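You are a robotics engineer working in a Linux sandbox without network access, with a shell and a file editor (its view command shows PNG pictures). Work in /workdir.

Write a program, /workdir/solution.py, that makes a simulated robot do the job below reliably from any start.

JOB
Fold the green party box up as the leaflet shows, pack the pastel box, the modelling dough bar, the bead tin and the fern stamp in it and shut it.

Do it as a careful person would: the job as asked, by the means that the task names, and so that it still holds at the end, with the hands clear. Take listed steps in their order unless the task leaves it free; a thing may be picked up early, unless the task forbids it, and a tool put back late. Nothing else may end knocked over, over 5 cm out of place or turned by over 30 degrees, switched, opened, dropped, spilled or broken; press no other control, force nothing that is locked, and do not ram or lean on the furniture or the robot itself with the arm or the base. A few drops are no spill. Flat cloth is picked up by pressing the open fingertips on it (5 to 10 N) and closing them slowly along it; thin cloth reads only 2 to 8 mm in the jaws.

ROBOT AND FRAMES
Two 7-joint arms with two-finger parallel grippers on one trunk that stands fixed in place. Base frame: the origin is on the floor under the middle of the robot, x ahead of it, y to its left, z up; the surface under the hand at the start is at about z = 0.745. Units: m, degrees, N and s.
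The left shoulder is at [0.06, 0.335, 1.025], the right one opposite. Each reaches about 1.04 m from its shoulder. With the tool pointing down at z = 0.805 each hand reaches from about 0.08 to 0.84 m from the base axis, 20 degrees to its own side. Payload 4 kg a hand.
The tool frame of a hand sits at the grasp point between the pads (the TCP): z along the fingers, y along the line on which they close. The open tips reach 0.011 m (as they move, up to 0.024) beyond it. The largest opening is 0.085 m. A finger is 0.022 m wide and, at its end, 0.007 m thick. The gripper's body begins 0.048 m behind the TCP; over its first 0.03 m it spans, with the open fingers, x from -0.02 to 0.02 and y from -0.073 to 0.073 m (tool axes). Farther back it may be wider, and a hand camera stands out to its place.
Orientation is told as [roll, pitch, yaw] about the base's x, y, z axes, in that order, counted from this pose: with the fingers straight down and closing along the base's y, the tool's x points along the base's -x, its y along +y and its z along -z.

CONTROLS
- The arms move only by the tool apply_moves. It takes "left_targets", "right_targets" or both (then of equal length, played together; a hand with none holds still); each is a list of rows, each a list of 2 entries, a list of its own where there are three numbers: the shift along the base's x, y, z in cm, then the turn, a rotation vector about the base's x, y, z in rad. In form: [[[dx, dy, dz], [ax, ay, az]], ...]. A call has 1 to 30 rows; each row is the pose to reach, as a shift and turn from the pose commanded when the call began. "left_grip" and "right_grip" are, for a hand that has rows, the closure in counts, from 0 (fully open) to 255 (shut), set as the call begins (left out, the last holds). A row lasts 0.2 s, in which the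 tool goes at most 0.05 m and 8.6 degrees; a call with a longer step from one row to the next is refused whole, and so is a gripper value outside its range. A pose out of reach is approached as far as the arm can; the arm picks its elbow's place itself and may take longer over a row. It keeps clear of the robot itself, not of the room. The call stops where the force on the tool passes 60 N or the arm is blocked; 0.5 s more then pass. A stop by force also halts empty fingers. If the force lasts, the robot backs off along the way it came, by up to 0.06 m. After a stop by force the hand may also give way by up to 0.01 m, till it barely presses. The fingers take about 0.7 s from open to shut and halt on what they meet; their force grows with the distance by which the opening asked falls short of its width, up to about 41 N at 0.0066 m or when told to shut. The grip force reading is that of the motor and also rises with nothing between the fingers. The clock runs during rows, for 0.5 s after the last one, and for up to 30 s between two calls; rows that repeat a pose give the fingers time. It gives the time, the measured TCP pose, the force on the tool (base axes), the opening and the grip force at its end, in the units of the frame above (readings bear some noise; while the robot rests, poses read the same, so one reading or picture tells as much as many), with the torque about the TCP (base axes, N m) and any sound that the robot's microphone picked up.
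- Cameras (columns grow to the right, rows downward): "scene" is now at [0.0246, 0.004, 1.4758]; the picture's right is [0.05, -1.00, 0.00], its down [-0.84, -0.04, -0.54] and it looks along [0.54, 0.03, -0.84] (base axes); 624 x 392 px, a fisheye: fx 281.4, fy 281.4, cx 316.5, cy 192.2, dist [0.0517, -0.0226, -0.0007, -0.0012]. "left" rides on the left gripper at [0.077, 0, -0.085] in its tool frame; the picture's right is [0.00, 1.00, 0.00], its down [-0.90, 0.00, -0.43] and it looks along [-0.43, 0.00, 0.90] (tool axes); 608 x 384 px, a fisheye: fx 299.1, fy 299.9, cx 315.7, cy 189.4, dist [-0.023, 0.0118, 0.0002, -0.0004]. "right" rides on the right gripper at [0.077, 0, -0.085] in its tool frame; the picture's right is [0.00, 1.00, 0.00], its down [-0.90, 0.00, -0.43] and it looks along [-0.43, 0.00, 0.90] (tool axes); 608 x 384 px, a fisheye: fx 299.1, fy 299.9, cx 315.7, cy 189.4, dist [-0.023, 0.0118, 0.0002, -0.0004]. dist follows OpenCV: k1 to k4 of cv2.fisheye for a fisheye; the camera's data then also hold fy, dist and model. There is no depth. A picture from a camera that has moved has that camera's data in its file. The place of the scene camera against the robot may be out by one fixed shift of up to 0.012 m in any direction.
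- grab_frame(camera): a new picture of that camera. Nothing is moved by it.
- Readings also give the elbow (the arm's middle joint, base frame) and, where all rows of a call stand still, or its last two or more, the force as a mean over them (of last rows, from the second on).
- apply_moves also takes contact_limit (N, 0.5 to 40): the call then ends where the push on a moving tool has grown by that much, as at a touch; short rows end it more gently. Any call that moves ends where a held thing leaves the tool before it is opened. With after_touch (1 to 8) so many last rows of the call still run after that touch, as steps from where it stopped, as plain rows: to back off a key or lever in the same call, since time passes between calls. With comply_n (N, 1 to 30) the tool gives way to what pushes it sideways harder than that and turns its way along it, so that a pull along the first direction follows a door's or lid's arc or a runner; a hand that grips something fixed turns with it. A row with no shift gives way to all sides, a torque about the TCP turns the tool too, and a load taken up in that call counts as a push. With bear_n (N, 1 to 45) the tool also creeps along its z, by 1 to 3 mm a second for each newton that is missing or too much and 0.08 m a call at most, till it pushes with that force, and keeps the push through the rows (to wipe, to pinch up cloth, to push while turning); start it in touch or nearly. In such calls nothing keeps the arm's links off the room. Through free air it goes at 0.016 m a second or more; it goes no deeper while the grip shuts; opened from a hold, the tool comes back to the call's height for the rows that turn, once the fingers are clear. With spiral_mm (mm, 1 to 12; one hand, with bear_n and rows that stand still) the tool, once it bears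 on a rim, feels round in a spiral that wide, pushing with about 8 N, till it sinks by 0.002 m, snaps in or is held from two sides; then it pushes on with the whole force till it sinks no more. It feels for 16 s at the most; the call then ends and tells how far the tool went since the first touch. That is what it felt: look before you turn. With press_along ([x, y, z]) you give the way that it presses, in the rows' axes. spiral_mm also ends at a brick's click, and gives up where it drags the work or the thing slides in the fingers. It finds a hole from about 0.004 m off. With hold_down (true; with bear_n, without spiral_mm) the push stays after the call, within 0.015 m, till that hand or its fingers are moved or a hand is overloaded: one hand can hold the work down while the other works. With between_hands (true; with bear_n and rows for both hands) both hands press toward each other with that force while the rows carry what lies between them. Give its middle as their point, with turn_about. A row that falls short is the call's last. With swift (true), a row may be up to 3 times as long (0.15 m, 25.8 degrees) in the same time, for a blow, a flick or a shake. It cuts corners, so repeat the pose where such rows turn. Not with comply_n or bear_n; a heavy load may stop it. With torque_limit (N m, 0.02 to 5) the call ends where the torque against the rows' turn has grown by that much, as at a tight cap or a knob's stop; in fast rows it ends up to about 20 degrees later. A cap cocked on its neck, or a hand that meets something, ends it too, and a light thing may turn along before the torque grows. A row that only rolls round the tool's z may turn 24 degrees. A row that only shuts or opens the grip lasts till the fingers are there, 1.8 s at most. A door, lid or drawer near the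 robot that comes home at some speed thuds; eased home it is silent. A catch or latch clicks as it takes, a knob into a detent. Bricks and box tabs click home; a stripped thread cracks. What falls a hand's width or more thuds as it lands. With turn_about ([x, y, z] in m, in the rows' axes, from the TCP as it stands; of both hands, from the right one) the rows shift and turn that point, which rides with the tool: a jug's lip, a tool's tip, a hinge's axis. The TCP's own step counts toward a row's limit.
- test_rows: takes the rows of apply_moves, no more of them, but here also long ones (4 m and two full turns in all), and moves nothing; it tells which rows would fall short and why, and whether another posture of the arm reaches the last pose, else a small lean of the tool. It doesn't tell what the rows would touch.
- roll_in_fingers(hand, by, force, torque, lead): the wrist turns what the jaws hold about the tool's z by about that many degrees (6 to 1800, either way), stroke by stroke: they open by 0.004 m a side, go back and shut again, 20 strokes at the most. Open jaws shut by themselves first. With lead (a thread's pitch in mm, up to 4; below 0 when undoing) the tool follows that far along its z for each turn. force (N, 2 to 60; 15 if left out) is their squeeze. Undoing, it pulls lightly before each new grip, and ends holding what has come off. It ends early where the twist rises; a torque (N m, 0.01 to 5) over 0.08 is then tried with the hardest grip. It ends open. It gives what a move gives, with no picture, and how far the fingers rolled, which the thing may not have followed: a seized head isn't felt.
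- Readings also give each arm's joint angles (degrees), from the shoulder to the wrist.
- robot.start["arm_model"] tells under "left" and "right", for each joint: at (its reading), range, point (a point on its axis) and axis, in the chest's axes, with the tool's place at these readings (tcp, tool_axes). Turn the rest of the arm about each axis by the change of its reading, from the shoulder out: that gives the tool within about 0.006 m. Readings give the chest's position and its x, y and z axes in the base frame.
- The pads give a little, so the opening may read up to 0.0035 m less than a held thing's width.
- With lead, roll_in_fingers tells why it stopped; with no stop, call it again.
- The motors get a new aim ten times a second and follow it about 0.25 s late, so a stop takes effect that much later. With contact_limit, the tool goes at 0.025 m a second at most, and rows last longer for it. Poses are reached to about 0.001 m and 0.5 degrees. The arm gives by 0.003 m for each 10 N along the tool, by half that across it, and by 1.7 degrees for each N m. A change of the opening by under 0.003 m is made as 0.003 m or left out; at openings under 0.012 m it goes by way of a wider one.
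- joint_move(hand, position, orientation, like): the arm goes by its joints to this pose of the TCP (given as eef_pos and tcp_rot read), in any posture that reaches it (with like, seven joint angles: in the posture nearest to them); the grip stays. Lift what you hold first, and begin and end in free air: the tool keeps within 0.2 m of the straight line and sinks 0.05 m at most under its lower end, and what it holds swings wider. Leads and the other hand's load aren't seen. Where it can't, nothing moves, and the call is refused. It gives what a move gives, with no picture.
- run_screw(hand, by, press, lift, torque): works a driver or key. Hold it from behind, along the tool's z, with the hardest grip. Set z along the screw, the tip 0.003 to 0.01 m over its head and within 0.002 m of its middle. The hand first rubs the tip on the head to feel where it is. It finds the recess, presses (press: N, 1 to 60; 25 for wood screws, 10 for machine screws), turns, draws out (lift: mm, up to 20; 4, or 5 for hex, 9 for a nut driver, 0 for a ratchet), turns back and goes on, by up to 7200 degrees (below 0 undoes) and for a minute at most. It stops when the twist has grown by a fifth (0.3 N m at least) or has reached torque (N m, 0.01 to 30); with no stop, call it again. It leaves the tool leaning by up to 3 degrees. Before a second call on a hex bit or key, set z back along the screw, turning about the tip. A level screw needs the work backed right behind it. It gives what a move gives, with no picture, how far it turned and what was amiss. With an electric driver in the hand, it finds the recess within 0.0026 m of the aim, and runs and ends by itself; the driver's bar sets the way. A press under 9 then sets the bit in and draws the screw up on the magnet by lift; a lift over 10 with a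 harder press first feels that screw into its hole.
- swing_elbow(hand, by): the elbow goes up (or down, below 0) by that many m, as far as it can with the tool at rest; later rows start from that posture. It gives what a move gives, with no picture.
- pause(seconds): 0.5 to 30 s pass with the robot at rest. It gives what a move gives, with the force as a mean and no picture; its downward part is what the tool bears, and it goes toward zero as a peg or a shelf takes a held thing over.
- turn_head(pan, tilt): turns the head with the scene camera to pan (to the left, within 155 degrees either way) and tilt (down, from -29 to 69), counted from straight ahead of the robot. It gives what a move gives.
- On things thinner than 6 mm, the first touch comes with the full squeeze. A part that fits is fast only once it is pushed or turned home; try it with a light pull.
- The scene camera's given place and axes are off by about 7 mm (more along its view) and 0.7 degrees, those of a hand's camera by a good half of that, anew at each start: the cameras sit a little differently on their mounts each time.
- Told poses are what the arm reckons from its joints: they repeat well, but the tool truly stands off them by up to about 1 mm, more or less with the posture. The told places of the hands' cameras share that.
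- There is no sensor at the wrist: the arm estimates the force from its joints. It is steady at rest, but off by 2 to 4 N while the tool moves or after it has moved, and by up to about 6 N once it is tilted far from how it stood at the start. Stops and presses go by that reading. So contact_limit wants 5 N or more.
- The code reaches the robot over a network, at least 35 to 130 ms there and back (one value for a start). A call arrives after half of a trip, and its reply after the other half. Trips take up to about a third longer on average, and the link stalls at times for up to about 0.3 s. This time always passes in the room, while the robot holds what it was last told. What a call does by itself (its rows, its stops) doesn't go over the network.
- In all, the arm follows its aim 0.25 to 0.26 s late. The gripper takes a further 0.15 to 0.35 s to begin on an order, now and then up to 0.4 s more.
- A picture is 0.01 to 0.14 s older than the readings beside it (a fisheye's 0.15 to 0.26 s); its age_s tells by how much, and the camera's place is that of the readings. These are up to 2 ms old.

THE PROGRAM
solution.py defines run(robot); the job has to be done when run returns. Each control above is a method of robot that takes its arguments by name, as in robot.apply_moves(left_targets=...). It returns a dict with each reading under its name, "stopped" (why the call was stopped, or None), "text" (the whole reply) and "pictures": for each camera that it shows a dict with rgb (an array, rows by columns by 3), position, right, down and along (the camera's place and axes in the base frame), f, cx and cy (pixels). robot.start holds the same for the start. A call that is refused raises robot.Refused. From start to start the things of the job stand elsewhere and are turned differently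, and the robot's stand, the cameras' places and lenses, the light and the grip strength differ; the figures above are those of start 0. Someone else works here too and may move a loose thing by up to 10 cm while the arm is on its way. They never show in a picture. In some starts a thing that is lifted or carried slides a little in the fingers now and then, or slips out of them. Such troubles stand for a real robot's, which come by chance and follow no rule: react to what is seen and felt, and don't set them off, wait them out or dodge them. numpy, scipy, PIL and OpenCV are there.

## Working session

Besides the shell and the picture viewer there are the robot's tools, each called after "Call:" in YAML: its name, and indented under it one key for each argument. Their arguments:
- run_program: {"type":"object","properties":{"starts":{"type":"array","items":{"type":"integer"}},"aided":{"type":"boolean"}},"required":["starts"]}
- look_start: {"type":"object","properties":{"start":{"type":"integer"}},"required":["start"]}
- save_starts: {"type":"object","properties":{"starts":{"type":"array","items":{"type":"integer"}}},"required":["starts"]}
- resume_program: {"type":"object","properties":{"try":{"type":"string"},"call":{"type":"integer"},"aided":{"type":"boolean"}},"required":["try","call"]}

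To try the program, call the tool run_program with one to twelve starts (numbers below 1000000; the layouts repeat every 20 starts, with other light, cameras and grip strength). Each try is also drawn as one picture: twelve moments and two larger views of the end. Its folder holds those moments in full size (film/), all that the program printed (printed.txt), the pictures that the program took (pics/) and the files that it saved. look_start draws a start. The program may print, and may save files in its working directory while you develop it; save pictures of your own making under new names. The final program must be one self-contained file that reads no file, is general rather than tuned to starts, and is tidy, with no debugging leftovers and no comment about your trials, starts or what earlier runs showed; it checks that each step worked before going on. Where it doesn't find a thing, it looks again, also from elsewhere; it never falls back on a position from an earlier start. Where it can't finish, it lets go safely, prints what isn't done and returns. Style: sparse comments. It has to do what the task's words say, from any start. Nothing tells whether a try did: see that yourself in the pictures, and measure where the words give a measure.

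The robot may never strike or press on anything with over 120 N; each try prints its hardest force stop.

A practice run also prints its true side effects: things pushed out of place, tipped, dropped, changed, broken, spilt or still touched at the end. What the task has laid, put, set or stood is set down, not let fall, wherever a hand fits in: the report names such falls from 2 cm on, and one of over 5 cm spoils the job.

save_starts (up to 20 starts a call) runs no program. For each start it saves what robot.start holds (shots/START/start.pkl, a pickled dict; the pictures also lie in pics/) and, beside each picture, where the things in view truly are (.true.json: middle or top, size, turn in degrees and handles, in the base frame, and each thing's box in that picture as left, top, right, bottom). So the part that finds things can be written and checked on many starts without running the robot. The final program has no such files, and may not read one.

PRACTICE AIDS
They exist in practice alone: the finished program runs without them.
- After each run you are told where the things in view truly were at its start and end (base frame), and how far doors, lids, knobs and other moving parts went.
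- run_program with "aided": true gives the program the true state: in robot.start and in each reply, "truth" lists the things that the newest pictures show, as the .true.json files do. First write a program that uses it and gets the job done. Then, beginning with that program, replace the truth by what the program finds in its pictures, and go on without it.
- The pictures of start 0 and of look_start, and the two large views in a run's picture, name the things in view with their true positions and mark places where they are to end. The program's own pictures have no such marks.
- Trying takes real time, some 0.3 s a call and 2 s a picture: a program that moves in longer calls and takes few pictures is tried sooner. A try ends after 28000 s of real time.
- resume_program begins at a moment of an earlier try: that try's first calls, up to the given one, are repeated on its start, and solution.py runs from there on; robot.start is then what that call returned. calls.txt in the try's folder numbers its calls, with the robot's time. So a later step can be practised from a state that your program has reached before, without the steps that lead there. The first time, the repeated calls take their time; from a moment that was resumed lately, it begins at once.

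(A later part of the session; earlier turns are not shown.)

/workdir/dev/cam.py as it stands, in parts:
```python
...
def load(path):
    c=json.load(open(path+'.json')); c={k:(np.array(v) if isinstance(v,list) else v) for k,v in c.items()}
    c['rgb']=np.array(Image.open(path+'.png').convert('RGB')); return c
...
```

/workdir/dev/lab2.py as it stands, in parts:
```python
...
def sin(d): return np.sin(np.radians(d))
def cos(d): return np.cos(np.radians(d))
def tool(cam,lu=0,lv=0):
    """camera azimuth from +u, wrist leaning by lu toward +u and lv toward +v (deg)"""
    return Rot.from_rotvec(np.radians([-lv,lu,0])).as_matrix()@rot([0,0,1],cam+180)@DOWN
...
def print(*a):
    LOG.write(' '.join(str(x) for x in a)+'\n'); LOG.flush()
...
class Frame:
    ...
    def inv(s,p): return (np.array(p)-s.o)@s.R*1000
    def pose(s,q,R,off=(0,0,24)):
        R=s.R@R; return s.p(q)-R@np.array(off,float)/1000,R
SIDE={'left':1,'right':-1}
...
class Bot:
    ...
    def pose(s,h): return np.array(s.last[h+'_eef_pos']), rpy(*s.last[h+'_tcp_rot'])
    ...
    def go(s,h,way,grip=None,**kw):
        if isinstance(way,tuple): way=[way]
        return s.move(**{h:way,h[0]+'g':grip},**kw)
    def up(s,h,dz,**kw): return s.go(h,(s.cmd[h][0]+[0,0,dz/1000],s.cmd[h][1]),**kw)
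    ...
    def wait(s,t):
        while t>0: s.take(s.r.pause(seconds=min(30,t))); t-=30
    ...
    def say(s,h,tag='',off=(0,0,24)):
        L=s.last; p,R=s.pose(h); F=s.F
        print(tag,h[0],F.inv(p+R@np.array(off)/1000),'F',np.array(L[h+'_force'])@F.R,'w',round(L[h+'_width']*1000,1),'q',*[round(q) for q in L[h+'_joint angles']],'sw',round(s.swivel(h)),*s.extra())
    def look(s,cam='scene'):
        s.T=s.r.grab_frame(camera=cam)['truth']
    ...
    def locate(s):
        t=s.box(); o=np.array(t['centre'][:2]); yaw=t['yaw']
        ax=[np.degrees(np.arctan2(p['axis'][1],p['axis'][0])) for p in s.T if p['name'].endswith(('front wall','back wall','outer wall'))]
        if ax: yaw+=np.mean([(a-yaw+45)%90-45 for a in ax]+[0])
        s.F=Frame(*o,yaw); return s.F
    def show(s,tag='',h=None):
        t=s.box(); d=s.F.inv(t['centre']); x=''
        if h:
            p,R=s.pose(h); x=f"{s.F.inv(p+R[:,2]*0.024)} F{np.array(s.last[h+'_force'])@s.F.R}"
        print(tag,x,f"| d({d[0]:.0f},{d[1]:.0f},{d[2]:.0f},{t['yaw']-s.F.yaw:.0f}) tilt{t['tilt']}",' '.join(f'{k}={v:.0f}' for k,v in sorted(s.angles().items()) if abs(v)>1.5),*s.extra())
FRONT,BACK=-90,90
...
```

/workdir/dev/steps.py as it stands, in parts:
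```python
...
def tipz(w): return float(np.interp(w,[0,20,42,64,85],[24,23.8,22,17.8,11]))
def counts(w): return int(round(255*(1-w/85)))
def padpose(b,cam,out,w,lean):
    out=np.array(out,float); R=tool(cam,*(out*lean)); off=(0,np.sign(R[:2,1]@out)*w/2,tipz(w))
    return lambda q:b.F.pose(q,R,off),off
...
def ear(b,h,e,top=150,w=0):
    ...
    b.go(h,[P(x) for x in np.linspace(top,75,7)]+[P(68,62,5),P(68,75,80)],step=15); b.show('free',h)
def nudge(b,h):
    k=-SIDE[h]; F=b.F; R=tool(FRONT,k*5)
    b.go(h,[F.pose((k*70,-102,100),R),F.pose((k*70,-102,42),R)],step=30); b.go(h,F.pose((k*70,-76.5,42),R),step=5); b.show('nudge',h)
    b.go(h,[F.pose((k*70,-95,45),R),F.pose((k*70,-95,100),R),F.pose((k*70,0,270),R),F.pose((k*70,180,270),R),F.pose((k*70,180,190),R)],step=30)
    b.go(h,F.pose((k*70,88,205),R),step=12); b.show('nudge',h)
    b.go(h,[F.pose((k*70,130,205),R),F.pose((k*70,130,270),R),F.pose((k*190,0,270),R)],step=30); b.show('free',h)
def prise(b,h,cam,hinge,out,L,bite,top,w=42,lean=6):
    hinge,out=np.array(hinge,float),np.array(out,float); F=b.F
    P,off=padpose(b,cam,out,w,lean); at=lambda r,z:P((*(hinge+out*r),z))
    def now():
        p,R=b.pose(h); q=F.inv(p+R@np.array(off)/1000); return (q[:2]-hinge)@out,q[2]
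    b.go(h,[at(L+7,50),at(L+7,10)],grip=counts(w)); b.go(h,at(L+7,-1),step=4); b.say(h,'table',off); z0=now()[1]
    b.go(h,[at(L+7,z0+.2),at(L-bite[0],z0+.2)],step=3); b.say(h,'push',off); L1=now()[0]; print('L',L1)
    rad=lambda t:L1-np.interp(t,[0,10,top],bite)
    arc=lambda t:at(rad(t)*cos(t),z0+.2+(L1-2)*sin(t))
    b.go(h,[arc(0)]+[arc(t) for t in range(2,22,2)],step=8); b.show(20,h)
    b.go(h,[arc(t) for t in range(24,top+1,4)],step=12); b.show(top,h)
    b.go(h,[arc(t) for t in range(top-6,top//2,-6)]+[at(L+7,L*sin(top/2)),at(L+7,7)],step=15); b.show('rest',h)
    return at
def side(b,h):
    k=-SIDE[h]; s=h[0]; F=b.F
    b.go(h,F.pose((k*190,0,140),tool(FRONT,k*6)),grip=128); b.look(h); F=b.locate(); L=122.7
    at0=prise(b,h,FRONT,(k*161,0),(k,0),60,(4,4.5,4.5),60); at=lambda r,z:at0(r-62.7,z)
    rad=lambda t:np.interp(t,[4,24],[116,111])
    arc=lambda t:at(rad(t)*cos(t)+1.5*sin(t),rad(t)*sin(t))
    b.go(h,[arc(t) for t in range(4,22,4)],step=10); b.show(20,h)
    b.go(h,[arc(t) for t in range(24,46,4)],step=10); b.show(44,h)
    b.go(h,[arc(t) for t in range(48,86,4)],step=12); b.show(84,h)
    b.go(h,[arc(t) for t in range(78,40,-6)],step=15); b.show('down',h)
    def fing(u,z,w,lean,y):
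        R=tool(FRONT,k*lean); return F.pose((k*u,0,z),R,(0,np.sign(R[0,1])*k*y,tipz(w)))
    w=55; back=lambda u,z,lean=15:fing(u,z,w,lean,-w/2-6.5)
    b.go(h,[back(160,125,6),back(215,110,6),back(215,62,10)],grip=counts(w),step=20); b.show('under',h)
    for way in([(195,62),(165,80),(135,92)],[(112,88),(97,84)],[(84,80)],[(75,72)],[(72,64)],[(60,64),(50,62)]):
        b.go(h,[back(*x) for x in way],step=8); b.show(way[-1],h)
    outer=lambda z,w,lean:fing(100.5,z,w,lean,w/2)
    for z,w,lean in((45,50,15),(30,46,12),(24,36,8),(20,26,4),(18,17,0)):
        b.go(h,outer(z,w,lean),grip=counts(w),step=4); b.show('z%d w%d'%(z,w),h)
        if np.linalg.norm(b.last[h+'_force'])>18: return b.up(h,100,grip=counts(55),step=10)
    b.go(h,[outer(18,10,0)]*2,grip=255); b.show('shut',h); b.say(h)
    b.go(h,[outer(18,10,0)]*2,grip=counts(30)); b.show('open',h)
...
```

```bash
cd /workdir; ./L
```

```text
/workdir/runs/027_start19/
  | d(0,0,1,-0) tilt0 B=80 F=81
30 [138.5  52.    9.2] F[ 0.8  1.8 -0.4] | d(0,0,1,-0) tilt0 B=87 F=81 rbe=32
60 [126.3  31.6  13. ] F[0.  0.8 0.2] | d(0,0,1,-0) tilt0 B=83 F=81 rbe=62
90 [106.2  20.1  14.9] F[ 0.1  1.6 -1.1] | d(0,0,1,-0) tilt0 B=82 F=81 rbe=92
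120 [81.6 21.4 15. ] F[0.3 0.2 1. ] | d(0,0,1,-0) tilt0 B=78 F=81 rbe=119
152 [58.8 34.3 13.1] F[ 1.7 -1.3 -0.4] | d(0,0,1,-0) tilt0 B=74 F=81 rbe=150
 r [58.8 34.3 13.1] F [ 1.7 -1.3 -0.4] w 0.0 q 27 55 -37 92 70 33 45 sw 30
free [132.    1.3  98.7] F[-2.1  1.4 -0.9] | d(0,0,1,-0) tilt0 B=74 F=81 rbe=77
30 [138.5 -50.6   8.6] F[ 0.   1.  -0.2] | d(0,0,1,-0) tilt0 B=74 F=82 rbe=77 rfe=32
60 [127.  -29.4  12.5] F[ 1.9 -1.4  0.1] | d(0,0,1,-0) tilt0 B=74 F=82 rbe=77 rfe=60
90 [105.6 -17.1  14.6] F[1.1 0.  0.7] | d(0,0,1,-0) tilt0 B=74 F=81 rbe=77 rfe=92
120 [ 80.5 -17.2  14.8] F[ 1.5 -0.2 -0.6] | d(0,0,1,-0) tilt0 B=74 F=79 rbe=77 rfe=122
145 [ 61.9 -26.9  12.7] F[ 2.4 -0.1 -0.5] | d(0,0,1,-0) tilt0 B=74 F=77 rbe=77 rfe=147
 r [ 61.9 -26.9  12.7] F [ 2.4 -0.1 -0.5] w 0.0 q 16 62 -55 88 56 46 62 sw 48
free [132.9   1.8  98.5] F[ 0.2 -0.5 -1.2] | d(0,0,1,-0) tilt0 B=74 F=77 rbe=77 rfe=76
nudge [ 70.2 -76.5  42.7] F[-0.6 -2.3  1.2] | d(0,0,1,-0) tilt0 B=74 F=88 rbe=77 rfe=76
  !!124.3mm 0.4deg r [ 70.4  85.2 270.3] F [-0.6 -1.2 -0.2] w 0.0 q 39 64 -62 6 55 110 142 sw 70
nudge [ 70.6  88.6 204.5] F[-1.4 -0.6  1. ] | d(0,0,1,-0) tilt0 B=74 F=81
  !!180.7mm 0.3deg r [ 71.5 119.4 203.8] F [ 0.1 -1.1 -0.4] w 0.0 q 38 70 -65 4 60 105 144 sw 75
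free [ 71.5 119.4 203.8] F[ 0.1 -1.1 -0.4] | d(0,0,1,-0) tilt0 B=71 F=81
table r [226.9  -0.1   1.2] F [ 0.8 -0.8  6.1] w 42.4 q 0 68 -66 90 64 63 109 sw 59
push r [219.8  -0.4   1.4] F [ 5.7 -1.7  1.2] w 42.8 q 2 68 -66 89 64 63 108 sw 59
L 58.78446937871021
20 [195.3  -0.3  19.9] F[ 7.4 -0.7  0.3] | d(0,0,1,-0) tilt0 B=71 F=81 rbe=77 rfe=76 ri=8 rt=8
60 [168.9  -0.5  52.7] F[ 5.2 -1.3  3.7] | d(0,0,1,-0) tilt0 B=71 F=81 rbe=77 rfe=76 ri=42 rt=19
rest [206.   -0.9   6.9] F[-0.2 -0.3  1.4] | d(0,0,1,-0) tilt0 B=71 F=81 rbe=77 rfe=76 ri=16 rt=4
20 [182.2  -0.4  38.8] F[ 0.9  0.5 -2.2] | d(0,0,1,-0) tilt0 B=71 F=81 rbe=77 rfe=76 ri=25 ro=8 rt=10
44 [157.6  -0.8  77.4] F[ 2.  -1.1 -1.4] | d(0,0,1,-0) tilt0 B=71 F=81 rbe=77 rfe=76 ri=35 ro=20 rt=15
84 [ 89.3  -0.4 111.3] F[ 1.6 -0.3  0.6] | d(0,0,1,-0) tilt0 B=71 F=77 rbe=77 rfe=80 ri=36 ro=59 rt=16
down [159.6  -0.9  74.6] F[-1.3 -1.1  2. ] | d(0,0,1,-0) tilt0 B=71 F=77 rbe=77 rfe=76 ri=23 ro=30 rt=9
under [247.   -0.4  51.7] F[0.5 1.  1.1] | d(0,0,1,-0) tilt0 B=71 F=77 ri=18 ro=26 rt=6
(135, 92) [165.7  -0.8  79.3] F[ 2.5 -0.4  0.6] | d(0,0,1,-0) tilt0 B=71 F=76 rbe=77 rfe=78 ri=28 ro=56 rt=12
(97, 84) [127.1  -0.3  72.4] F[ 1.5 -0.4  2.8] | d(0,0,1,-0) tilt0 B=71 F=75 rbe=85 rfe=86 ri=33 ro=80 rt=14
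(84, 80) [114.7  -0.4  68.2] F[ 1.1 -1.2  3.6] | d(0,0,1,-0) tilt0 B=71 F=75 rbe=93 rfe=92 ri=31 ro=91 rt=14
(75, 72) [105.5  -0.5  62. ] F[ 2.5 -0.1  6.6] | d(0,0,1,-0) tilt0 B=71 F=75 rbe=103 rfe=107 ri=39 ro=94 rt=23
(72, 64) [101.7  -0.3  55.3] F[ 1.3 -1.   7.4] | d(0,0,1,-0) tilt0 B=71 F=75 rbe=105 rfe=107 ri=40 ro=95 rt=43
(50, 62) [81.4 -0.2 50.7] F[2.4 0.3 4. ] | d(0,0,1,-0) tilt0 B=71 F=75 rbe=106 rfe=111 ri=38 ro=95 rt=43
z45 w50 [75.  -0.6 49.4] F[ 1.4 -0.9  3.5] | d(0,0,1,-0) tilt0 B=71 F=75 rbe=105 rfe=107 ri=37 ro=94 rt=44
z30 w46 [75.6 -0.2 42.5] F[ 6.3 -4.4 21. ] | d(0,0,1,-0) tilt0 B=71 F=75 rbe=101 rfe=103 ri=69 ro=94 rt=33
  | d(0,0,1,-0) tilt0 B=70 F=75 rbe=77 ri=33 rt=22
```

```bash
cd /workdir
python3 - <<'E'
import json
t=json.load(open('shots/19/pics/000_scene.true.json'))
t=t if isinstance(t,list) else t.get('things',t)
for x in t: print({k:v for k,v in x.items() if k not in('box',)})
E
```

```text
{'name': 'green party box', 'centre': [0.453, 0.192, 0.746], 'size': [0.196, 0.123, 0.003], 'yaw': -84.0, 'tilt': 0, 'foot_top_z': [0.745, 0.748]}
{'name': 'pastel box', 'centre': [0.511, -0.138, 0.762], 'size': [0.072, 0.048, 0.017], 'yaw': -13.0, 'tilt': 0, 'foot_top_z': [0.754, 0.771]}
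{'name': 'green party box inside', 'top': [0.457, 0.193, 0.748], 'size': [0.152, 0.096], 'yaw': -84.0}
{'name': 'modelling dough bar', 'centre': [0.599, -0.16, 0.763], 'size': [0.066, 0.032, 0.018], 'yaw': -20.0, 'tilt': 0, 'foot_top_z': [0.754, 0.772]}
{'name': 'bead tin', 'centre': [0.483, -0.226, 0.762], 'size': [0.056, 0.04, 0.017], 'yaw': -21.0, 'tilt': 0, 'foot_top_z': [0.754, 0.771]}
{'name': 'fern stamp', 'centre': [0.572, -0.252, 0.763], 'size': [0.044, 0.03, 0.018], 'yaw': -10.0, 'tilt': 0, 'foot_top_z': [0.754, 0.772]}
{'name': 'green party box right back ear', 'centre': [0.555, 0.08, 0.746], 'handles': [[0.554, 0.058, 0.746]], 'moves': 'turns', 'axis': [-0.99, -0.11, 0.0], 'pivot': [0.554, 0.108, 0.746], 'now': 0.0, 'shut_open': [90.0, 0.0]}
{'name': 'green party box back wall', 'centre': [0.543, 0.202, 0.746], 'moves': 'turns', 'axis': [0.11, -0.99, 0.0], 'pivot': [0.514, 0.199, 0.746], 'now': -0.0, 'shut_open': [90.0, 0.0]}
{'name': 'green party box right outer wall', 'centre': [0.467, 0.065, 0.746], 'moves': 'turns', 'axis': [-0.99, -0.11, 0.0], 'pivot': [0.464, 0.094, 0.746], 'now': 0.0, 'shut_open': [90.0, 0.0]}
{'name': 'green party box right wall top', 'centre': [0.471, 0.032, 0.746], 'moves': 'turns', 'axis': [-0.99, -0.11, 0.0], 'pivot': [0.47, 0.036, 0.746], 'now': 0.0, 'shut_open': [90.0, 0.0]}
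{'name': 'green party box right lid wing', 'centre': [0.645, 0.104, 0.746], 'handles': [[0.661, 0.085, 0.746]], 'moves': 'turns', 'axis': [-0.99, -0.11, 0.0], 'pivot': [0.64, 0.125, 0.746], 'now': 0.0, 'shut_open': [90.0, 0.0]}
{'name': 'green party box lid', 'centre': [0.632, 0.212, 0.746], 'moves': 'turns', 'axis': [0.11, -0.99, 0.0], 'pivot': [0.573, 0.205, 0.746], 'now': -0.0, 'shut_open': [90.0, 0.0]}
{'name': 'green party box right inner wall', 'centre': [0.474, 0.0, 0.746], 'handles': [[0.476, -0.021, 0.746]], 'moves': 'turns', 'axis': [-0.99, -0.11, 0.0], 'pivot': [0.471, 0.029, 0.746], 'now': 0.0, 'shut_open': [90.0, 0.0]}
{'name': 'green party box right front ear', 'centre': [0.377, 0.061, 0.746], 'handles': [[0.384, 0.039, 0.746]], 'moves': 'turns', 'axis': [-0.99, -0.11, 0.0], 'pivot': [0.372, 0.088, 0.746], 'now': -0.0, 'shut_open': [90.0, 0.0]}
{'name': 'green party box front wall', 'centre': [0.363, 0.182, 0.746], 'moves': 'turns', 'axis': [-0.11, 0.99, 0.0], 'pivot': [0.392, 0.185, 0.746], 'now': 0.0, 'shut_open': [90.0, 0.0]}
{'name': 'green party box left back ear', 'centre': [0.528, 0.324, 0.746], 'handles': [[0.522, 0.345, 0.746]], 'moves': 'turns', 'axis': [0.99, 0.11, 0.0], 'pivot': [0.534, 0.297, 0.746], 'now': 0.0, 'shut_open': [90.0, 0.0]}
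```

```bash
cd /workdir; python3 - <<'E'
s=open('dev/steps.py').read()
a=s.index("def nudge(b,h)")
s=s[:a]+"""def nudge(b,h):
    k=-SIDE[h]; F=b.F; R=tool(FRONT,k*5)
    b.go(h,[F.pose((k*70,-102,100),R),F.pose((k*70,-102,42),R)],step=30); b.go(h,F.pose((k*70,-76.5,42),R),step=5); b.show('nudge',h)
    b.go(h,[F.pose((k*70,-95,45),R),F.pose((k*70,-95,100),R)],step=30); R=tool(-90-k*60,k*22,0)
    b.go(h,[F.pose((k*170,0,135),R),F.pose((k*170,135,135),R),F.pose((k*128,135,135),R)],step=30)
    b.go(h,F.pose((k*128,84,135),R),step=10); b.show('nudge',h)
    b.go(h,[F.pose((k*128,112,135),R),F.pose((k*175,112,135),R),F.pose((k*190,0,135),R)],step=30); b.show('free',h)
def prise(b,h,cam,hinge,out,L,bite,top,w=42,lean=6):
    hinge,out=np.array(hinge,float),np.array(out,float); F=b.F
    P,off=padpose(b,cam,out,w,lean); at=lambda r,z:P((*(hinge+out*r),z))
    def now():
        p,R=b.pose(h); q=F.inv(p+R@np.array(off)/1000); return (q[:2]-hinge)@out,q[2]
    b.go(h,[at(L+7,50),at(L+7,10)],grip=counts(w)); b.go(h,at(L+7,-1),step=4); b.say(h,'table',off); z0=now()[1]
    b.go(h,[at(L+7,z0+.2),at(L-bite[0],z0+.2)],step=3); b.say(h,'push',off); L1=now()[0]; print('L',L1)
    rad=lambda t:L1-np.interp(t,[0,10,top],bite)
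    arc=lambda t:at(rad(t)*cos(t),z0+.2+(L1-2)*sin(t))
    b.go(h,[arc(0)]+[arc(t) for t in range(2,22,2)],step=8); b.show(20,h)
    b.go(h,[arc(t) for t in range(24,61,4)],step=12); b.show(60,h)
    if top>60: b.go(h,[arc(t) for t in range(64,top+1,4)],step=12); b.show(top,h)
    b.go(h,[arc(t) for t in range(top-6,top//2,-6)]+[at(L*cos(top/2)+10,L*sin(top/2)+8)],step=15); b.show('rest',h)
    return at,z0
def side(b,h,wait=8):
    k=-SIDE[h]; F=b.F
    def fing(u,z,w,lean,y):
        R=tool(FRONT,k*lean); return F.pose((k*u,0,z),R,(0,np.sign(R[0,1])*k*y,tipz(w)))
    b.go(h,F.pose((k*190,0,140),tool(FRONT,k*6)),grip=128); b.look(h); F=b.locate()
    at,z0=prise(b,h,FRONT,(k*161,0),(k,0),60,(4,4.5,4),100)
    back=lambda u,z:fing(u,z,0,6,-6.5)
    b.go(h,[at(60,70),at(90,70)],step=30); b.go(h,[back(232,70),back(232,20)],grip=255,step=20)
    for way in([(200,22)],[(175,24)],[(155,24)],[(135,22),(125,16)],[(122,10)]):
        b.go(h,[back(*x) for x in way],step=6); b.show(way[-1],h)
    b.wait(wait); b.show('held',h)
    b.go(h,[back(125,30),back(150,70),back(200,90)],step=15); b.show('free',h)
    outer=lambda u,z,w,lean:fing(u,z,w,lean,w/2)
    b.go(h,[outer(215,80,85,35),outer(200,30,85,35),outer(172,6,85,35)],grip=0,step=20)
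    b.go(h,[outer(172,z0+3.3,85,35),outer(158,z0+3.3,85,35)],step=3); b.show('wedge',h)
    arc=lambda t:outer(98.3+np.interp(t,[30,70],[60,50])*cos(t),2+np.interp(t,[30,70],[60,50])*sin(t),85,35)
    for a,c in((4,20),(20,45),(45,70),(70,84)):
        b.go(h,[arc(t) for t in np.linspace(a,c,7)],step=6); b.show(c,h)
    for z,w,lean in((48,62,30),(44,50,22),(34,46,15),(26,36,8),(20,26,4),(18,17,0)):
        b.go(h,outer(101,z,w,lean),grip=counts(w),step=4); b.show('z%d w%d'%(z,w),h)
        if np.linalg.norm(b.last[h+'_force'])>18:
            b.go(h,[b.cmd[h]]*3,grip=counts(55)); return b.up(h,100,step=10)
    b.go(h,[outer(100,18,10,0)]*2,grip=255); b.show('shut',h); b.say(h)
    b.go(h,[outer(100,18,10,0)]*2,grip=counts(30)); b.show('open',h)
    b.up(h,100,step=15); b.show('up',h)
"""
open('dev/steps.py','w').write(s)
E
cat dev/lab2.py dev/steps.py > solution.py; cat >> solution.py <<'E'
def run(robot):
    b=Bot(robot); b.look(); F=b.locate(); b.show()
    b.up('right',70)
    b.go('right',F.pose((170,-90,130),tool(-145,25,0)))
    ear(b,'right',1,166)
    ear(b,'right',-1,160)
    b.look()
    nudge(b,'right')
    side(b,'right')
    b.look(); b.look('left'); b.look('right');b.show()
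E
```

```text
(no output)
```

Call:
resume_program:
  try: "021_start19"
  call: 82
  aided: true

```text
start 19: the program ran to its end; ended at 355 s after 60 calls; force stops 0; side effects: party box is still touched; picture: runs/028_start19/film.png
truly, at the start (base frame, m): green party box middle [0.453, 0.192, 0.746], turned -84.0 degrees; pastel box middle [0.511, -0.138, 0.762], turned -13.0 degrees; green party box inside top [0.457, 0.193, 0.748], turned -84.0 degrees; modelling dough bar middle [0.599, -0.16, 0.763], turned -20.0 degrees; bead tin middle [0.483, -0.226, 0.762], turned -21.0 degrees; fern stamp middle [0.572, -0.252, 0.763], turned -10.0 degrees; green party box right back ear middle [0.555, 0.08, 0.746], turned to 0.0 degrees (shut 90.0, open 0.0); green party box back wall middle [0.543, 0.202, 0.746], turned to -0.0 degrees (shut 90.0, open 0.0); green party box right outer wall middle [0.467, 0.065, 0.746], turned to 0.0 degrees (shut 90.0, open 0.0); green party box right wall top middle [0.471, 0.032, 0.746], turned to 0.0 degrees (shut 90.0, open 0.0); green party box right lid wing middle [0.645, 0.104, 0.746], turned to 0.0 degrees (shut 90.0, open 0.0); green party box lid middle [0.632, 0.212, 0.746], turned to -0.0 degrees (shut 90.0, open 0.0); green party box right inner wall middle [0.474, 0.0, 0.746], turned to 0.0 degrees (shut 90.0, open 0.0); green party box right front ear middle [0.377, 0.061, 0.746], turned to -0.0 degrees (shut 90.0, open 0.0); green party box front wall middle [0.363, 0.182, 0.746], turned to 0.0 degrees (shut 90.0, open 0.0); green party box left back ear middle [0.528, 0.324, 0.746], turned to 0.0 degrees (shut 90.0, open 0.0)
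truly, at the end (base frame, m): green party box middle [0.459, 0.191, 0.746], turned -82.0 degrees; pastel box middle [0.511, -0.138, 0.762], turned -13.0 degrees; green party box inside top [0.462, 0.192, 0.748], turned -82.0 degrees; modelling dough bar middle [0.599, -0.16, 0.763], turned -20.0 degrees; bead tin middle [0.483, -0.226, 0.762], turned -21.0 degrees; fern stamp middle [0.572, -0.252, 0.763], turned -10.0 degrees; green party box back wall middle [0.524, 0.201, 0.776], turned to 80.7 degrees (shut 90.0, open 0.0); green party box right inner wall middle [0.474, 0.084, 0.806], turned to 91.2 degrees (shut 90.0, open 0.0); green party box right lid wing middle [0.554, 0.095, 0.865], turned to 1.3 degrees (shut 90.0, open 0.0); green party box left outer wall middle [0.44, 0.318, 0.747], turned to 0.1 degrees (shut 90.0, open 0.0); green party box front wall middle [0.393, 0.182, 0.775], turned to 81.1 degrees (shut 90.0, open 0.0); green party box left back ear middle [0.506, 0.322, 0.774], turned to -0.7 degrees (shut 90.0, open 0.0); green party box right wall top middle [0.478, 0.057, 0.796], turned to 23.2 degrees (shut 90.0, open 0.0); green party box left front ear middle [0.375, 0.303, 0.774], turned to -1.0 degrees (shut 90.0, open 0.0); green party box right front ear middle [0.434, 0.089, 0.779], turned to 83.7 degrees (shut 90.0, open 0.0); green party box right back ear middle [0.511, 0.101, 0.779], turned to 85.1 degrees (shut 90.0, open 0.0)
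truly, parts that move: green party box right back ear turns from 90 (shut) to 0 (open) degrees: 0 at the start, -0.9 to 166 on the way, 85.1 at the end; green party box back wall turns from 90 (shut) to 0 (open) degrees: -0 at the start, -0 to 87.6 on the way, 80.7 at the end; green party box right outer wall turns from 90 (shut) to 0 (open) degrees: 0 at the start, -0.1 to 90.6 on the way, 90.3 at the end; green party box right wall top turns from 90 (shut) to 0 (open) degrees: 0 at the start, 0 to 52.6 on the way, 23.2 at the end; green party box right lid wing turns from 90 (shut) to 0 (open) degrees: 0 at the start, 0 to 1.3 on the way, 1.3 at the end; green party box lid turns from 90 (shut) to 0 (open) degrees: -0 at the start, -0 to 0.3 on the way, 0.3 at the end; green party box right inner wall turns from 90 (shut) to 0 (open) degrees: 0 at the start, 0 to 154.5 on the way, 91.2 at the end; green party box right front ear turns from 90 (shut) to 0 (open) degrees: -0 at the start, -1.2 to 161.9 on the way, 83.7 at the end
```

```bash
cd /workdir; ./L | grep -vE '^(30|60|90|120) .*(rbe=[0-9]+|rfe=[0-9]+)$'
```

```text
/workdir/runs/028_start19/
  | d(0,0,1,-0) tilt0 B=80 F=81
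166 [51.5 42.7 10.9] F[ 1.6 -0.9 -0.2] | d(0,0,1,-0) tilt0 B=74 F=81 rbe=166
 r [51.5 42.7 10.9] F [ 1.6 -0.9 -0.2] w 0.0 q 27 56 -37 89 68 35 48 sw 31
free [132.6   2.   98.7] F[-0.6  0.2 -0.3] | d(0,0,1,-0) tilt0 B=74 F=81 rbe=86
160 [ 53.9 -35.6  11.6] F[0.9 1.2 0.6] | d(0,0,1,-0) tilt0 B=74 F=76 rbe=86 rfe=162
 r [ 53.9 -35.6  11.6] F [0.9 1.2 0.6] w 0.0 q 16 62 -56 89 57 46 61 sw 48
free [133.5   1.7  97.9] F[-0.8 -0.5 -0.7] | d(0,0,1,-0) tilt0 B=74 F=76 rbe=86 rfe=84
nudge [ 69.5 -76.6  41.8] F[ 0.6 -1.7  0.4] | d(0,0,1,-0) tilt0 B=74 F=87 rbe=86 rfe=84
nudge [128.1  84.5 135.7] F[-0.   1.1  1.4] | d(0,0,1,-0) tilt0 B=87 F=81 rbe=86
free [189.5   0.4 134.7] F[ 0.9 -0.1  0.9] | d(0,0,1,-0) tilt0 B=81 F=81 rbe=86
table r [226.8   0.8   1.1] F [-0.2  1.3  4.9] w 42.0 q 1 67 -65 89 62 62 109 sw 57
push r [219.7   0.3   1.4] F [ 6.7 -0.8  1.4] w 42.8 q 2 67 -64 88 62 62 109 sw 57
L 58.7174345192698
20 [195.4   0.9  19.4] F[ 7.8 -2.7 -0.1] | d(0,0,1,-0) tilt0 B=81 F=81 rbe=86 rfe=84 ri=9 rt=9
60 [169.    1.1  52.2] F[ 7.4 -2.6  5.1] | d(0,0,1,-0) tilt0 B=81 F=81 rbe=86 rfe=84 ri=46 rt=14
100 [129.9   0.8  57.4] F[2.1 0.4 0.7] | d(0,0,1,-0) tilt0 B=81 F=81 rbe=86 rfe=84 ri=90 rt=13
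rest [187.4   0.2  54. ] F[-0.6 -0.7  0.6] | d(0,0,1,-0) tilt0 B=81 F=81 rbe=86 rfe=84 ri=44 rt=3
(200, 22) [206.1   0.8  21.1] F[ 2.6 -0.4  0.9] | d(0,0,1,-0) tilt0 B=81 F=81 rfe=84 ri=52 rt=4
(175, 24) [180.9   0.8  23.4] F[ 2.7  0.2 -0.9] | d(0,0,1,-0) tilt0 B=81 F=81 rbe=86 rfe=84 ri=75 rt=8
(155, 24) [161.9   0.7  23.1] F[ 3.5 -0.7  2.3] | d(0,0,1,-0) tilt0 B=81 F=81 rbe=86 rfe=84 ri=104 ro=3 rt=12
(125, 16) [130.9   0.8  15.7] F[ 3.1 -0.5  2.3] | d(0,0,1,-0) tilt0 B=81 F=81 rbe=86 rfe=84 ri=153 rt=10
(122, 10) [127.5   0.7  10.3] F[ 3.3 -0.4  3.7] | d(0,0,1,-0) tilt0 B=81 F=81 rbe=86 rfe=84 ri=154 rt=17
held [127.    0.5   9.9] F[ 2.7 -0.1  3.1] | d(0,0,1,-0) tilt0 B=81 F=81 rbe=86 rfe=84 ri=154 rt=18
free [206.    0.8  89.3] F[-1.7 -0.8 -0.2] | d(0,0,1,-0) tilt0 B=81 F=81 ri=92 rt=7
wedge [121.    0.5  17.4] F[ 9.  -0.7  2.1] | d(0,0,1,-0) tilt0 B=81 F=81 rbe=86 rfe=84 ri=93 rt=7
20 [117.5   0.7  34.7] F[ 6.5 -0.3 -1.6] | d(0,0,1,-0) tilt0 B=81 F=81 rbe=86 rfe=84 ri=95 ro=15 rt=9
45 [103.1   0.8  58.3] F[13.6 -3.4  7.9] | d(0,0,1,-0) tilt0 B=81 F=81 rbe=86 rfe=84 ri=102 ro=39 rt=11
70 [73.3  0.3 62.8] F[ 1.9  0.  -0.2] | d(0,0,1,-0) tilt0 B=81 F=80 rbe=86 rfe=85 ri=93 ro=70 rt=7
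84 [61.8 -0.  65.7] F[3.2 1.3 1.2] | d(0,0,1,-0) tilt0 B=80 F=80 rbe=88 rfe=88 ri=93 ro=83 rt=7
z48 w62 [71.4  0.6 59.3] F[ 0.8 -0.5  1.3] | d(0,0,1,-0) tilt0 B=80 F=80 rbe=89 rfe=89 ri=93 ro=86 rt=7
z44 w50 [77.1  0.3 50.8] F[-0.6  0.3  1.2] | d(0,0,1,-0) tilt0 B=80 F=80 rbe=89 rfe=89 ri=93 ro=86 rt=7
z34 w46 [78.8  0.6 37.9] F[ 1.5 -0.3  2.7] | d(0,1,1,-0) tilt0 B=80 F=80 rbe=88 rfe=88 ri=112 ro=85 rt=9
z26 w36 [82.5 -0.1 27.6] F[-0.7 -0.4  2.4] | d(0,1,1,-0) tilt0 B=81 F=81 rbe=90 rfe=90 ri=129 ro=90 rt=10
z20 w26 [85.5  0.6 23.4] F[-2.9 -0.2  4.4] | d(0,1,1,-0) tilt0 B=81 F=81 rbe=90 rfe=90 ri=128 ro=90 rt=24
z18 w17 [89.8  0.4 20.5] F[-5.5  0.8  5.8] | d(0,1,1,-0) tilt0 B=81 F=81 rbe=90 rfe=90 ri=124 ro=90 rt=41
shut [93.9  0.4 18.6] F[-4.9  0.1  1.5] | d(0,1,1,-0) tilt0 B=82 F=82 rbe=90 rfe=90 ri=125 ro=91 rt=53
 r [93.9  0.4 18.6] F [-4.9  0.1  1.5] w 9.9 q 21 68 -60 70 58 72 108 sw 55
open [94.6  0.6 17.7] F[-1.9 -0.2  1.1] | d(0,1,1,-0) tilt0 B=82 F=82 rbe=90 rfe=90 ri=122 ro=90 rt=44
up [ 94.3   0.8 118.4] F[ 0.1 -0.3 -0.5] | d(0,1,1,-0) tilt0 B=81 F=81 rbe=85 rfe=84 ri=91 rt=23
  | d(0,1,1,-0) tilt0 B=81 F=81 rbe=85 rfe=84 ri=91 rt=23
```

```bash
cd /workdir
python3 - <<'E'
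s=open('dev/steps.py').read()
s=s.replace("def prise(b,h,cam,hinge,out,L,bite,top,w=42,lean=6):","def prise(b,h,cam,hinge,out,L,bite,top,w=42,lean=6,lift=0):")
s=s.replace("arc=lambda t:at(rad(t)*cos(t),z0+.2+(L1-2)*sin(t))","arc=lambda t:at(rad(t)*cos(t),z0+.2+(L1-2)*sin(t)+np.interp(t,[0,20,55,80],[0,lift,lift,0]))")
s=s.replace("""    b.go(h,[arc(t) for t in range(24,61,4)],step=12); b.show(60,h)
""","""    for a in(24,36,48): b.go(h,[arc(t) for t in range(a,a+12,4)],step=12); b.show(a+8,h)
    b.go(h,arc(60))
""")
s=s.replace("at,z0=prise(b,h,FRONT,(k*161,0),(k,0),60,(4,4.5,4),100)","at,z0=prise(b,h,FRONT,(k*158,0),(k,0),63,(4,4.5,4),100,lift=7)")
s=s.replace("[(135,22),(125,16)],[(122,10)]","[(135,22),(122,17)]")
s=s.replace("np.interp(t,[30,70],[60,50])","np.interp(t,[40,75],[58,50])").replace("outer(172,z0+3.3,85,35),outer(158,z0+3.3,85,35)","outer(172,z0+3.3,85,35),outer(156,z0+3.3,85,35)")
open('dev/steps.py','w').write(s)
E
cat dev/lab2.py dev/steps.py > solution.py; cat >> solution.py <<'E'
def run(robot):
    b=Bot(robot); b.look(); F=b.locate(); b.show()
    side(b,'right')
    b.look(); b.look('left'); b.look('right');b.show()
E
grep -n grab runs/028_start19/calls.txt | tail -7
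```

```text
70:70 175.9 s grab_frame
83:83 233.7 s grab_frame
100:100 273.6 s grab_frame
108:108 290.7 s grab_frame
140:140 354.9 s grab_frame
141:141 355.1 s grab_frame
142:142 355.2 s grab_frame
```

Call:
resume_program:
  try: "028_start19"
  call: 106
  aided: true

```text
start 19: the program ran to its end; ended at 358 s after 39 calls; force stops 0; side effects: party box is still touched; picture: runs/029_start19/film.png
truly, at the start (base frame, m): green party box middle [0.453, 0.192, 0.746], turned -84.0 degrees; pastel box middle [0.511, -0.138, 0.762], turned -13.0 degrees; green party box inside top [0.457, 0.193, 0.748], turned -84.0 degrees; modelling dough bar middle [0.599, -0.16, 0.763], turned -20.0 degrees; bead tin middle [0.483, -0.226, 0.762], turned -21.0 degrees; fern stamp middle [0.572, -0.252, 0.763], turned -10.0 degrees; green party box right back ear middle [0.555, 0.08, 0.746], turned to 0.0 degrees (shut 90.0, open 0.0); green party box back wall middle [0.543, 0.202, 0.746], turned to -0.0 degrees (shut 90.0, open 0.0); green party box right outer wall middle [0.467, 0.065, 0.746], turned to 0.0 degrees (shut 90.0, open 0.0); green party box right wall top middle [0.471, 0.032, 0.746], turned to 0.0 degrees (shut 90.0, open 0.0); green party box right lid wing middle [0.645, 0.104, 0.746], turned to 0.0 degrees (shut 90.0, open 0.0); green party box lid middle [0.632, 0.212, 0.746], turned to -0.0 degrees (shut 90.0, open 0.0); green party box right inner wall middle [0.474, 0.0, 0.746], turned to 0.0 degrees (shut 90.0, open 0.0); green party box right front ear middle [0.377, 0.061, 0.746], turned to -0.0 degrees (shut 90.0, open 0.0); green party box front wall middle [0.363, 0.182, 0.746], turned to 0.0 degrees (shut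 90.0, open 0.0); green party box left back ear middle [0.528, 0.324, 0.746], turned to 0.0 degrees (shut 90.0, open 0.0)
truly, at the end (base frame, m): green party box middle [0.458, 0.191, 0.746], turned -82.0 degrees; pastel box middle [0.511, -0.138, 0.762], turned -13.0 degrees; green party box inside top [0.462, 0.192, 0.748], turned -82.0 degrees; modelling dough bar middle [0.599, -0.16, 0.763], turned -20.0 degrees; bead tin middle [0.483, -0.226, 0.762], turned -21.0 degrees; fern stamp middle [0.572, -0.252, 0.763], turned -10.0 degrees; green party box back wall middle [0.524, 0.201, 0.776], turned to 80.3 degrees (shut 90.0, open 0.0); green party box left outer wall middle [0.44, 0.318, 0.747], turned to 0.1 degrees (shut 90.0, open 0.0); green party box right lid wing middle [0.554, 0.095, 0.865], turned to 1.2 degrees (shut 90.0, open 0.0); green party box front wall middle [0.392, 0.181, 0.775], turned to 79.7 degrees (shut 90.0, open 0.0); green party box left back ear middle [0.507, 0.322, 0.774], turned to -0.7 degrees (shut 90.0, open 0.0); green party box left front ear middle [0.374, 0.302, 0.774], turned to -1.0 degrees (shut 90.0, open 0.0); green party box right front ear middle [0.433, 0.088, 0.779], turned to 83.6 degrees (shut 90.0, open 0.0); green party box right back ear middle [0.511, 0.101, 0.779], turned to 85.8 degrees (shut 90.0, open 0.0); green party box left wall top middle [0.435, 0.35, 0.747], turned to -0.0 degrees (shut 90.0, open 0.0); green party box lid middle [0.539, 0.203, 0.864], turned to 0.3 degrees (shut 90.0, open 0.0)
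truly, parts that move: green party box right back ear turns from 90 (shut) to 0 (open) degrees: 0 at the start, -0.9 to 166 on the way, 85.8 at the end; green party box back wall turns from 90 (shut) to 0 (open) degrees: -0 at the start, -0 to 87.6 on the way, 80.3 at the end; green party box right outer wall turns from 90 (shut) to 0 (open) degrees: 0 at the start, 0 to 0.1 on the way, 0 at the end; green party box right wall top turns from 90 (shut) to 0 (open) degrees: 0 at the start, 0 to 0 on the way, -0 at the end; green party box right lid wing turns from 90 (shut) to 0 (open) degrees: 0 at the start, 0 to 1.3 on the way, 1.2 at the end; green party box lid turns from 90 (shut) to 0 (open) degrees: -0 at the start, -0 to 0.3 on the way, 0.3 at the end; green party box right inner wall turns from 90 (shut) to 0 (open) degrees: 0 at the start, 0 to 0.1 on the way, 0 at the end; green party box right front ear turns from 90 (shut) to 0 (open) degrees: -0 at the start, -1.2 to 161.9 on the way, 83.6 at the end
```

```bash
cd /workdir; ./L | sed 's/| d(.*tilt0/|/'
```

```text
/workdir/runs/029_start19/
  | B=81 F=81 rbe=86
table r [227.1   0.1   1.1] F [-0.6 -1.   3.7] w 42.0 q 1 67 -65 90 63 61 109 sw 57
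push r [217.4   0.7   3.5] F [2.  0.6 3.8] w 42.4 q 2 67 -65 89 62 62 109 sw 57
L 59.43025908860989
20 [188.   -0.2  28.4] F[ 0.9 -0.8 -1.9] | B=81 F=81 rbe=86 rfe=84
32 [183.    0.4  39.6] F[-0.7 -0.6 -0.9] | B=81 F=81 rbe=86 rfe=84
44 [176.   -0.5  48.9] F[ 0.9  0.8 -0.4] | B=81 F=81 rbe=86 rfe=84
56 [167.1  -0.2  56.6] F[ 0.4 -1.7 -0.8] | B=81 F=81 rbe=86 rfe=84
100 [127.   -0.7  58.4] F[0.8 0.5 0.5] | B=81 F=81 rbe=86 rfe=84
rest [187.8  -0.4  56.6] F[-1.3 -0.3  1. ] | B=81 F=81 rbe=86 rfe=84
(200, 22) [206.4   0.1  22.4] F[ 0.6 -0.9  0.3] | B=81 F=81 rfe=84
(175, 24) [181.4  -0.   23.8] F[ 1.3 -0.4  0.1] | B=81 F=81 rbe=86 rfe=84
(155, 24) [161.5   0.2  24.5] F[ 0.4 -1.7  0. ] | B=81 F=81 rbe=86 rfe=84
(122, 17) [128.8   0.1  17.6] F[ 0.7 -0.6  1.1] | B=81 F=81 rbe=86 rfe=84
held [128.9   0.2  17.8] F[ 0.8 -0.7  1.1] | B=81 F=81 rbe=86 rfe=84
free [206.1  -0.3  89.8] F[-0.6  0.4  0.6] | B=81 F=81
wedge [115.    0.6  19.6] F[ 3.4 -0.1  3.9] | B=81 F=81 rbe=86 rfe=84
20 [110.2  -0.5  35.7] F[-0.9  0.5 -0.3] | B=81 F=81 rbe=86 rfe=84
45 [95.9 -0.8 56.9] F[ 0.6  2.  -0.4] | B=81 F=81 rbe=86 rfe=84
70 [72.9 -0.4 64.2] F[0.3 0.4 0.7] | B=81 F=81 rbe=86 rfe=84
84 [60.8 -0.2 66.6] F[0.5 0.  0.2] | B=81 F=81 rbe=86 rfe=84
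z48 w62 [71.3 -0.4 59.2] F[-1.7  1.1  0.7] | B=81 F=81 rbe=86 rfe=84
z44 w50 [76.2 -0.2 50.4] F[-0.4 -0.5  0.9] | B=81 F=80 rbe=86 rfe=85
z34 w46 [77.7 -0.3 37.9] F[0.2 0.6 1.1] | B=81 F=80 rbe=86 rfe=85
z26 w36 [83.  -0.3 27.2] F[-0.9 -0.7  2.3] | B=81 F=80 rbe=86 rfe=85
z20 w26 [87.8 -0.6 20.9] F[ 0.1 -0.7 -1. ] | B=80 F=80 rbe=86 rfe=85
z18 w17 [92.  -0.6 18. ] F[ 0.3 -1.6  0.6] | B=80 F=80 rbe=86 rfe=85
shut [95.1  0.  18.3] F[-1.8  0.5  1. ] | B=80 F=80 rbe=90 rfe=90
 r [95.1  0.  18.3] F [-1.8  0.5  1. ] w 2.8 q 20 68 -61 71 59 72 108 sw 56
open [95.2 -0.2 18.6] F[-1.7 -0.7  0.5] | B=80 F=80 rbe=86 rfe=84
up [ 94.5  -0.8 118.5] F[ 0.2 -0.8  0. ] | B=80 F=80 rbe=86 rfe=84
  | B=80 F=80 rbe=86 rfe=84
```

```bash
cd /workdir; python3 - <<'E'
s=open('dev/steps.py').read()
s=s.replace("b.go(h,[at(L+7,z0+.2),at(L-bite[0],z0+.2)],step=3); b.say(h,'push',off); L1=now()[0]; print('L',L1)","b.go(h,[at(L+7,z0-1.2),at(L-bite[0]-2.5,z0-1.2)],step=2.5); b.say(h,'push',off); L1=now()[0]+.3; print('L',L1)")
s=s.replace("arc=lambda t:at(rad(t)*cos(t),z0+.2+","arc=lambda t:at(rad(t)*cos(t),z0-.5+")
open('dev/steps.py','w').write(s)
E
cat dev/lab2.py dev/steps.py > solution.py; cat >> solution.py <<'E'
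def run(robot):
    b=Bot(robot); b.look(); F=b.locate(); b.show()
    side(b,'right')
    b.look(); b.look('left'); b.look('right');b.show()
E
```

```text
(no output)
```

Call:
resume_program:
  try: "028_start19"
  call: 106
  aided: true

```text
start 19: the program ran to its end; ended at 357 s after 39 calls; force stops 0; side effects: party box is still touched; picture: runs/030_start19/film.png
truly, at the start (base frame, m): green party box middle [0.453, 0.192, 0.746], turned -84.0 degrees; pastel box middle [0.511, -0.138, 0.762], turned -13.0 degrees; green party box inside top [0.457, 0.193, 0.748], turned -84.0 degrees; modelling dough bar middle [0.599, -0.16, 0.763], turned -20.0 degrees; bead tin middle [0.483, -0.226, 0.762], turned -21.0 degrees; fern stamp middle [0.572, -0.252, 0.763], turned -10.0 degrees; green party box right back ear middle [0.555, 0.08, 0.746], turned to 0.0 degrees (shut 90.0, open 0.0); green party box back wall middle [0.543, 0.202, 0.746], turned to -0.0 degrees (shut 90.0, open 0.0); green party box right outer wall middle [0.467, 0.065, 0.746], turned to 0.0 degrees (shut 90.0, open 0.0); green party box right wall top middle [0.471, 0.032, 0.746], turned to 0.0 degrees (shut 90.0, open 0.0); green party box right lid wing middle [0.645, 0.104, 0.746], turned to 0.0 degrees (shut 90.0, open 0.0); green party box lid middle [0.632, 0.212, 0.746], turned to -0.0 degrees (shut 90.0, open 0.0); green party box right inner wall middle [0.474, 0.0, 0.746], turned to 0.0 degrees (shut 90.0, open 0.0); green party box right front ear middle [0.377, 0.061, 0.746], turned to -0.0 degrees (shut 90.0, open 0.0); green party box front wall middle [0.363, 0.182, 0.746], turned to 0.0 degrees (shut 90.0, open 0.0); green party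 box left back ear middle [0.528, 0.324, 0.746], turned to 0.0 degrees (shut 90.0, open 0.0)
truly, at the end (base frame, m): green party box middle [0.458, 0.191, 0.746], turned -82.0 degrees; pastel box middle [0.511, -0.138, 0.762], turned -13.0 degrees; green party box inside top [0.462, 0.192, 0.748], turned -82.0 degrees; modelling dough bar middle [0.599, -0.16, 0.763], turned -20.0 degrees; bead tin middle [0.483, -0.226, 0.762], turned -21.0 degrees; fern stamp middle [0.572, -0.252, 0.763], turned -10.0 degrees; green party box back wall middle [0.524, 0.201, 0.776], turned to 80.4 degrees (shut 90.0, open 0.0); green party box left outer wall middle [0.44, 0.318, 0.747], turned to 0.1 degrees (shut 90.0, open 0.0); green party box right lid wing middle [0.554, 0.095, 0.865], turned to 1.2 degrees (shut 90.0, open 0.0); green party box front wall middle [0.393, 0.181, 0.775], turned to 80.0 degrees (shut 90.0, open 0.0); green party box left back ear middle [0.507, 0.322, 0.774], turned to -0.7 degrees (shut 90.0, open 0.0); green party box left front ear middle [0.375, 0.302, 0.774], turned to -1.0 degrees (shut 90.0, open 0.0); green party box right front ear middle [0.433, 0.088, 0.779], turned to 83.6 degrees (shut 90.0, open 0.0); green party box right back ear middle [0.511, 0.101, 0.779], turned to 85.8 degrees (shut 90.0, open 0.0); green party box left wall top middle [0.435, 0.35, 0.747], turned to -0.0 degrees (shut 90.0, open 0.0); green party box lid middle [0.539, 0.203, 0.864], turned to 0.3 degrees (shut 90.0, open 0.0)
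truly, parts that move: green party box right back ear turns from 90 (shut) to 0 (open) degrees: 0 at the start, 0 to 89.5 on the way, 85.8 at the end; green party box back wall turns from 90 (shut) to 0 (open) degrees: -0 at the start, -0 to 80.7 on the way, 80.4 at the end; green party box right outer wall turns from 90 (shut) to 0 (open) degrees: 0 at the start, 0 to 7 on the way, 0 at the end; green party box right wall top turns from 90 (shut) to 0 (open) degrees: 0 at the start, 0 to 24.9 on the way, 7.2 at the end; green party box right lid wing turns from 90 (shut) to 0 (open) degrees: 0 at the start, 0 to 1.3 on the way, 1.2 at the end; green party box lid turns from 90 (shut) to 0 (open) degrees: -0 at the start, -0 to 0.3 on the way, 0.3 at the end; green party box right inner wall turns from 90 (shut) to 0 (open) degrees: 0 at the start, -2.6 to 15 on the way, -1.5 at the end; green party box right front ear turns from 90 (shut) to 0 (open) degrees: -0 at the start, -0 to 89.5 on the way, 83.6 at the end
```

```bash
cd /workdir; ./L | sed 's/| d(.*tilt0/|/'
```

```text
/workdir/runs/030_start19/
  | B=81 F=81 rbe=86
table r [227.1   0.1   1.1] F [-0.6 -1.   3.7] w 42.0 q 1 67 -65 90 63 61 109 sw 57
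push r [219.8  -0.3   0.9] F [10.2 -1.   3.9] w 43.3 q 2 67 -64 89 62 62 109 sw 57
L 62.14006308534526
20 [194.3  -0.2  28.1] F[ 4.5 -0.8 -0.5] | B=81 F=81 rbe=86 rfe=84 ri=8 ro=5 rt=8
32 [189.3  -0.1  39.8] F[ 6.7 -2.6 -0.6] | B=81 F=81 rbe=86 rfe=84 ri=12 ro=7 rt=12
44 [180.9  -0.3  49.5] F[ 5.7 -0.4  0.7] | B=81 F=81 rbe=86 rfe=84 ri=15 ro=5 rt=25
56 [169.1   0.3  57.4] F[ 0.3 -1.4  0.1] | B=81 F=81 rbe=86 rfe=84 ri=-2 rt=8
100 [126.3  -0.1  60. ] F[ 0.8 -0.   0.4] | B=81 F=81 rbe=86 rfe=84 ri=-2 rt=8
rest [186.7  -0.3  57. ] F[-1.4 -0.4  1.2] | B=81 F=81 rbe=86 rfe=84 ri=-2 rt=8
(200, 22) [205.8  -0.1  21.6] F[ 0.8 -1.4  0.9] | B=81 F=81 rfe=84 ri=-2 rt=8
(175, 24) [181.2  -0.4  23.9] F[ 0.7 -1.3 -0.1] | B=81 F=81 rbe=86 rfe=84 ri=-2 rt=8
(155, 24) [161.3  -0.4  24.6] F[ 0.6 -1.3  0.9] | B=81 F=81 rbe=86 rfe=84 ri=-2 rt=8
(122, 17) [128.3  -0.6  17.1] F[0.7 0.7 0.8] | B=81 F=81 rbe=86 rfe=84 ri=-2 rt=8
held [128.5  -0.6  17.2] F[0.8 0.7 0.8] | B=81 F=81 rbe=86 rfe=84 ri=-2 rt=8
free [206.3  -0.9  90.8] F[-1.7 -2.  -0.2] | B=81 F=81 ri=-2 rt=8
wedge [114.3  -0.7  20.3] F[1.1 0.1 2.5] | B=81 F=81 rbe=86 rfe=84 ri=-2 rt=5
20 [110.2  -1.1  36.8] F[-0.6  0.7 -0.6] | B=81 F=81 rbe=86 rfe=84 ri=-2 rt=7
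45 [96.3 -1.2 57.3] F[0.8 0.6 0.3] | B=81 F=81 rbe=86 rfe=84 ri=-2 rt=7
70 [73.3 -0.8 64.7] F[0.3 1.  1.7] | B=81 F=81 rbe=86 rfe=84 rt=7
84 [61.  -0.7 66.3] F[0.3 0.5 0.8] | B=81 F=81 rbe=86 rfe=84
z48 w62 [70.8 -0.6 59.7] F[-0.9 -1.4  1.9] | B=81 F=81 rbe=86 rfe=85 rt=7
z44 w50 [76.4 -0.5 50.9] F[-0.7 -0.5  0.9] | B=81 F=81 rbe=86 rfe=85 rt=7
z34 w46 [78.1 -0.7 38.6] F[ 1.  -1.1  1.7] | B=81 F=80 rbe=86 rfe=85 rt=7
z26 w36 [83.4 -0.3 27.9] F[ 0.1 -0.2  0.8] | B=81 F=80 rbe=86 rfe=84 rt=7
z20 w26 [88.3 -0.9 21.2] F[-0.8  0.7  1.1] | B=81 F=80 rbe=86 rfe=85 ri=-2 rt=7
z18 w17 [92.6 -0.2 18.5] F[-0.8 -0.8 -0.5] | B=81 F=80 rbe=86 rfe=85 ri=-2 rt=7
shut [95.  -0.1 19.1] F[ 0.1 -0.7  0.8] | B=80 F=80 rbe=90 rfe=90 rt=7
 r [95.  -0.1 19.1] F [ 0.1 -0.7  0.8] w 2.8 q 21 68 -61 71 58 72 108 sw 55
open [95.  -0.4 19.4] F[-0.5  0.2  0.9] | B=80 F=80 rbe=86 rfe=84 rt=7
up [ 95.2  -0.2 118.9] F[-0.  -0.7  0.5] | B=80 F=80 rbe=86 rfe=84
  | B=80 F=80 rbe=86 rfe=84
```

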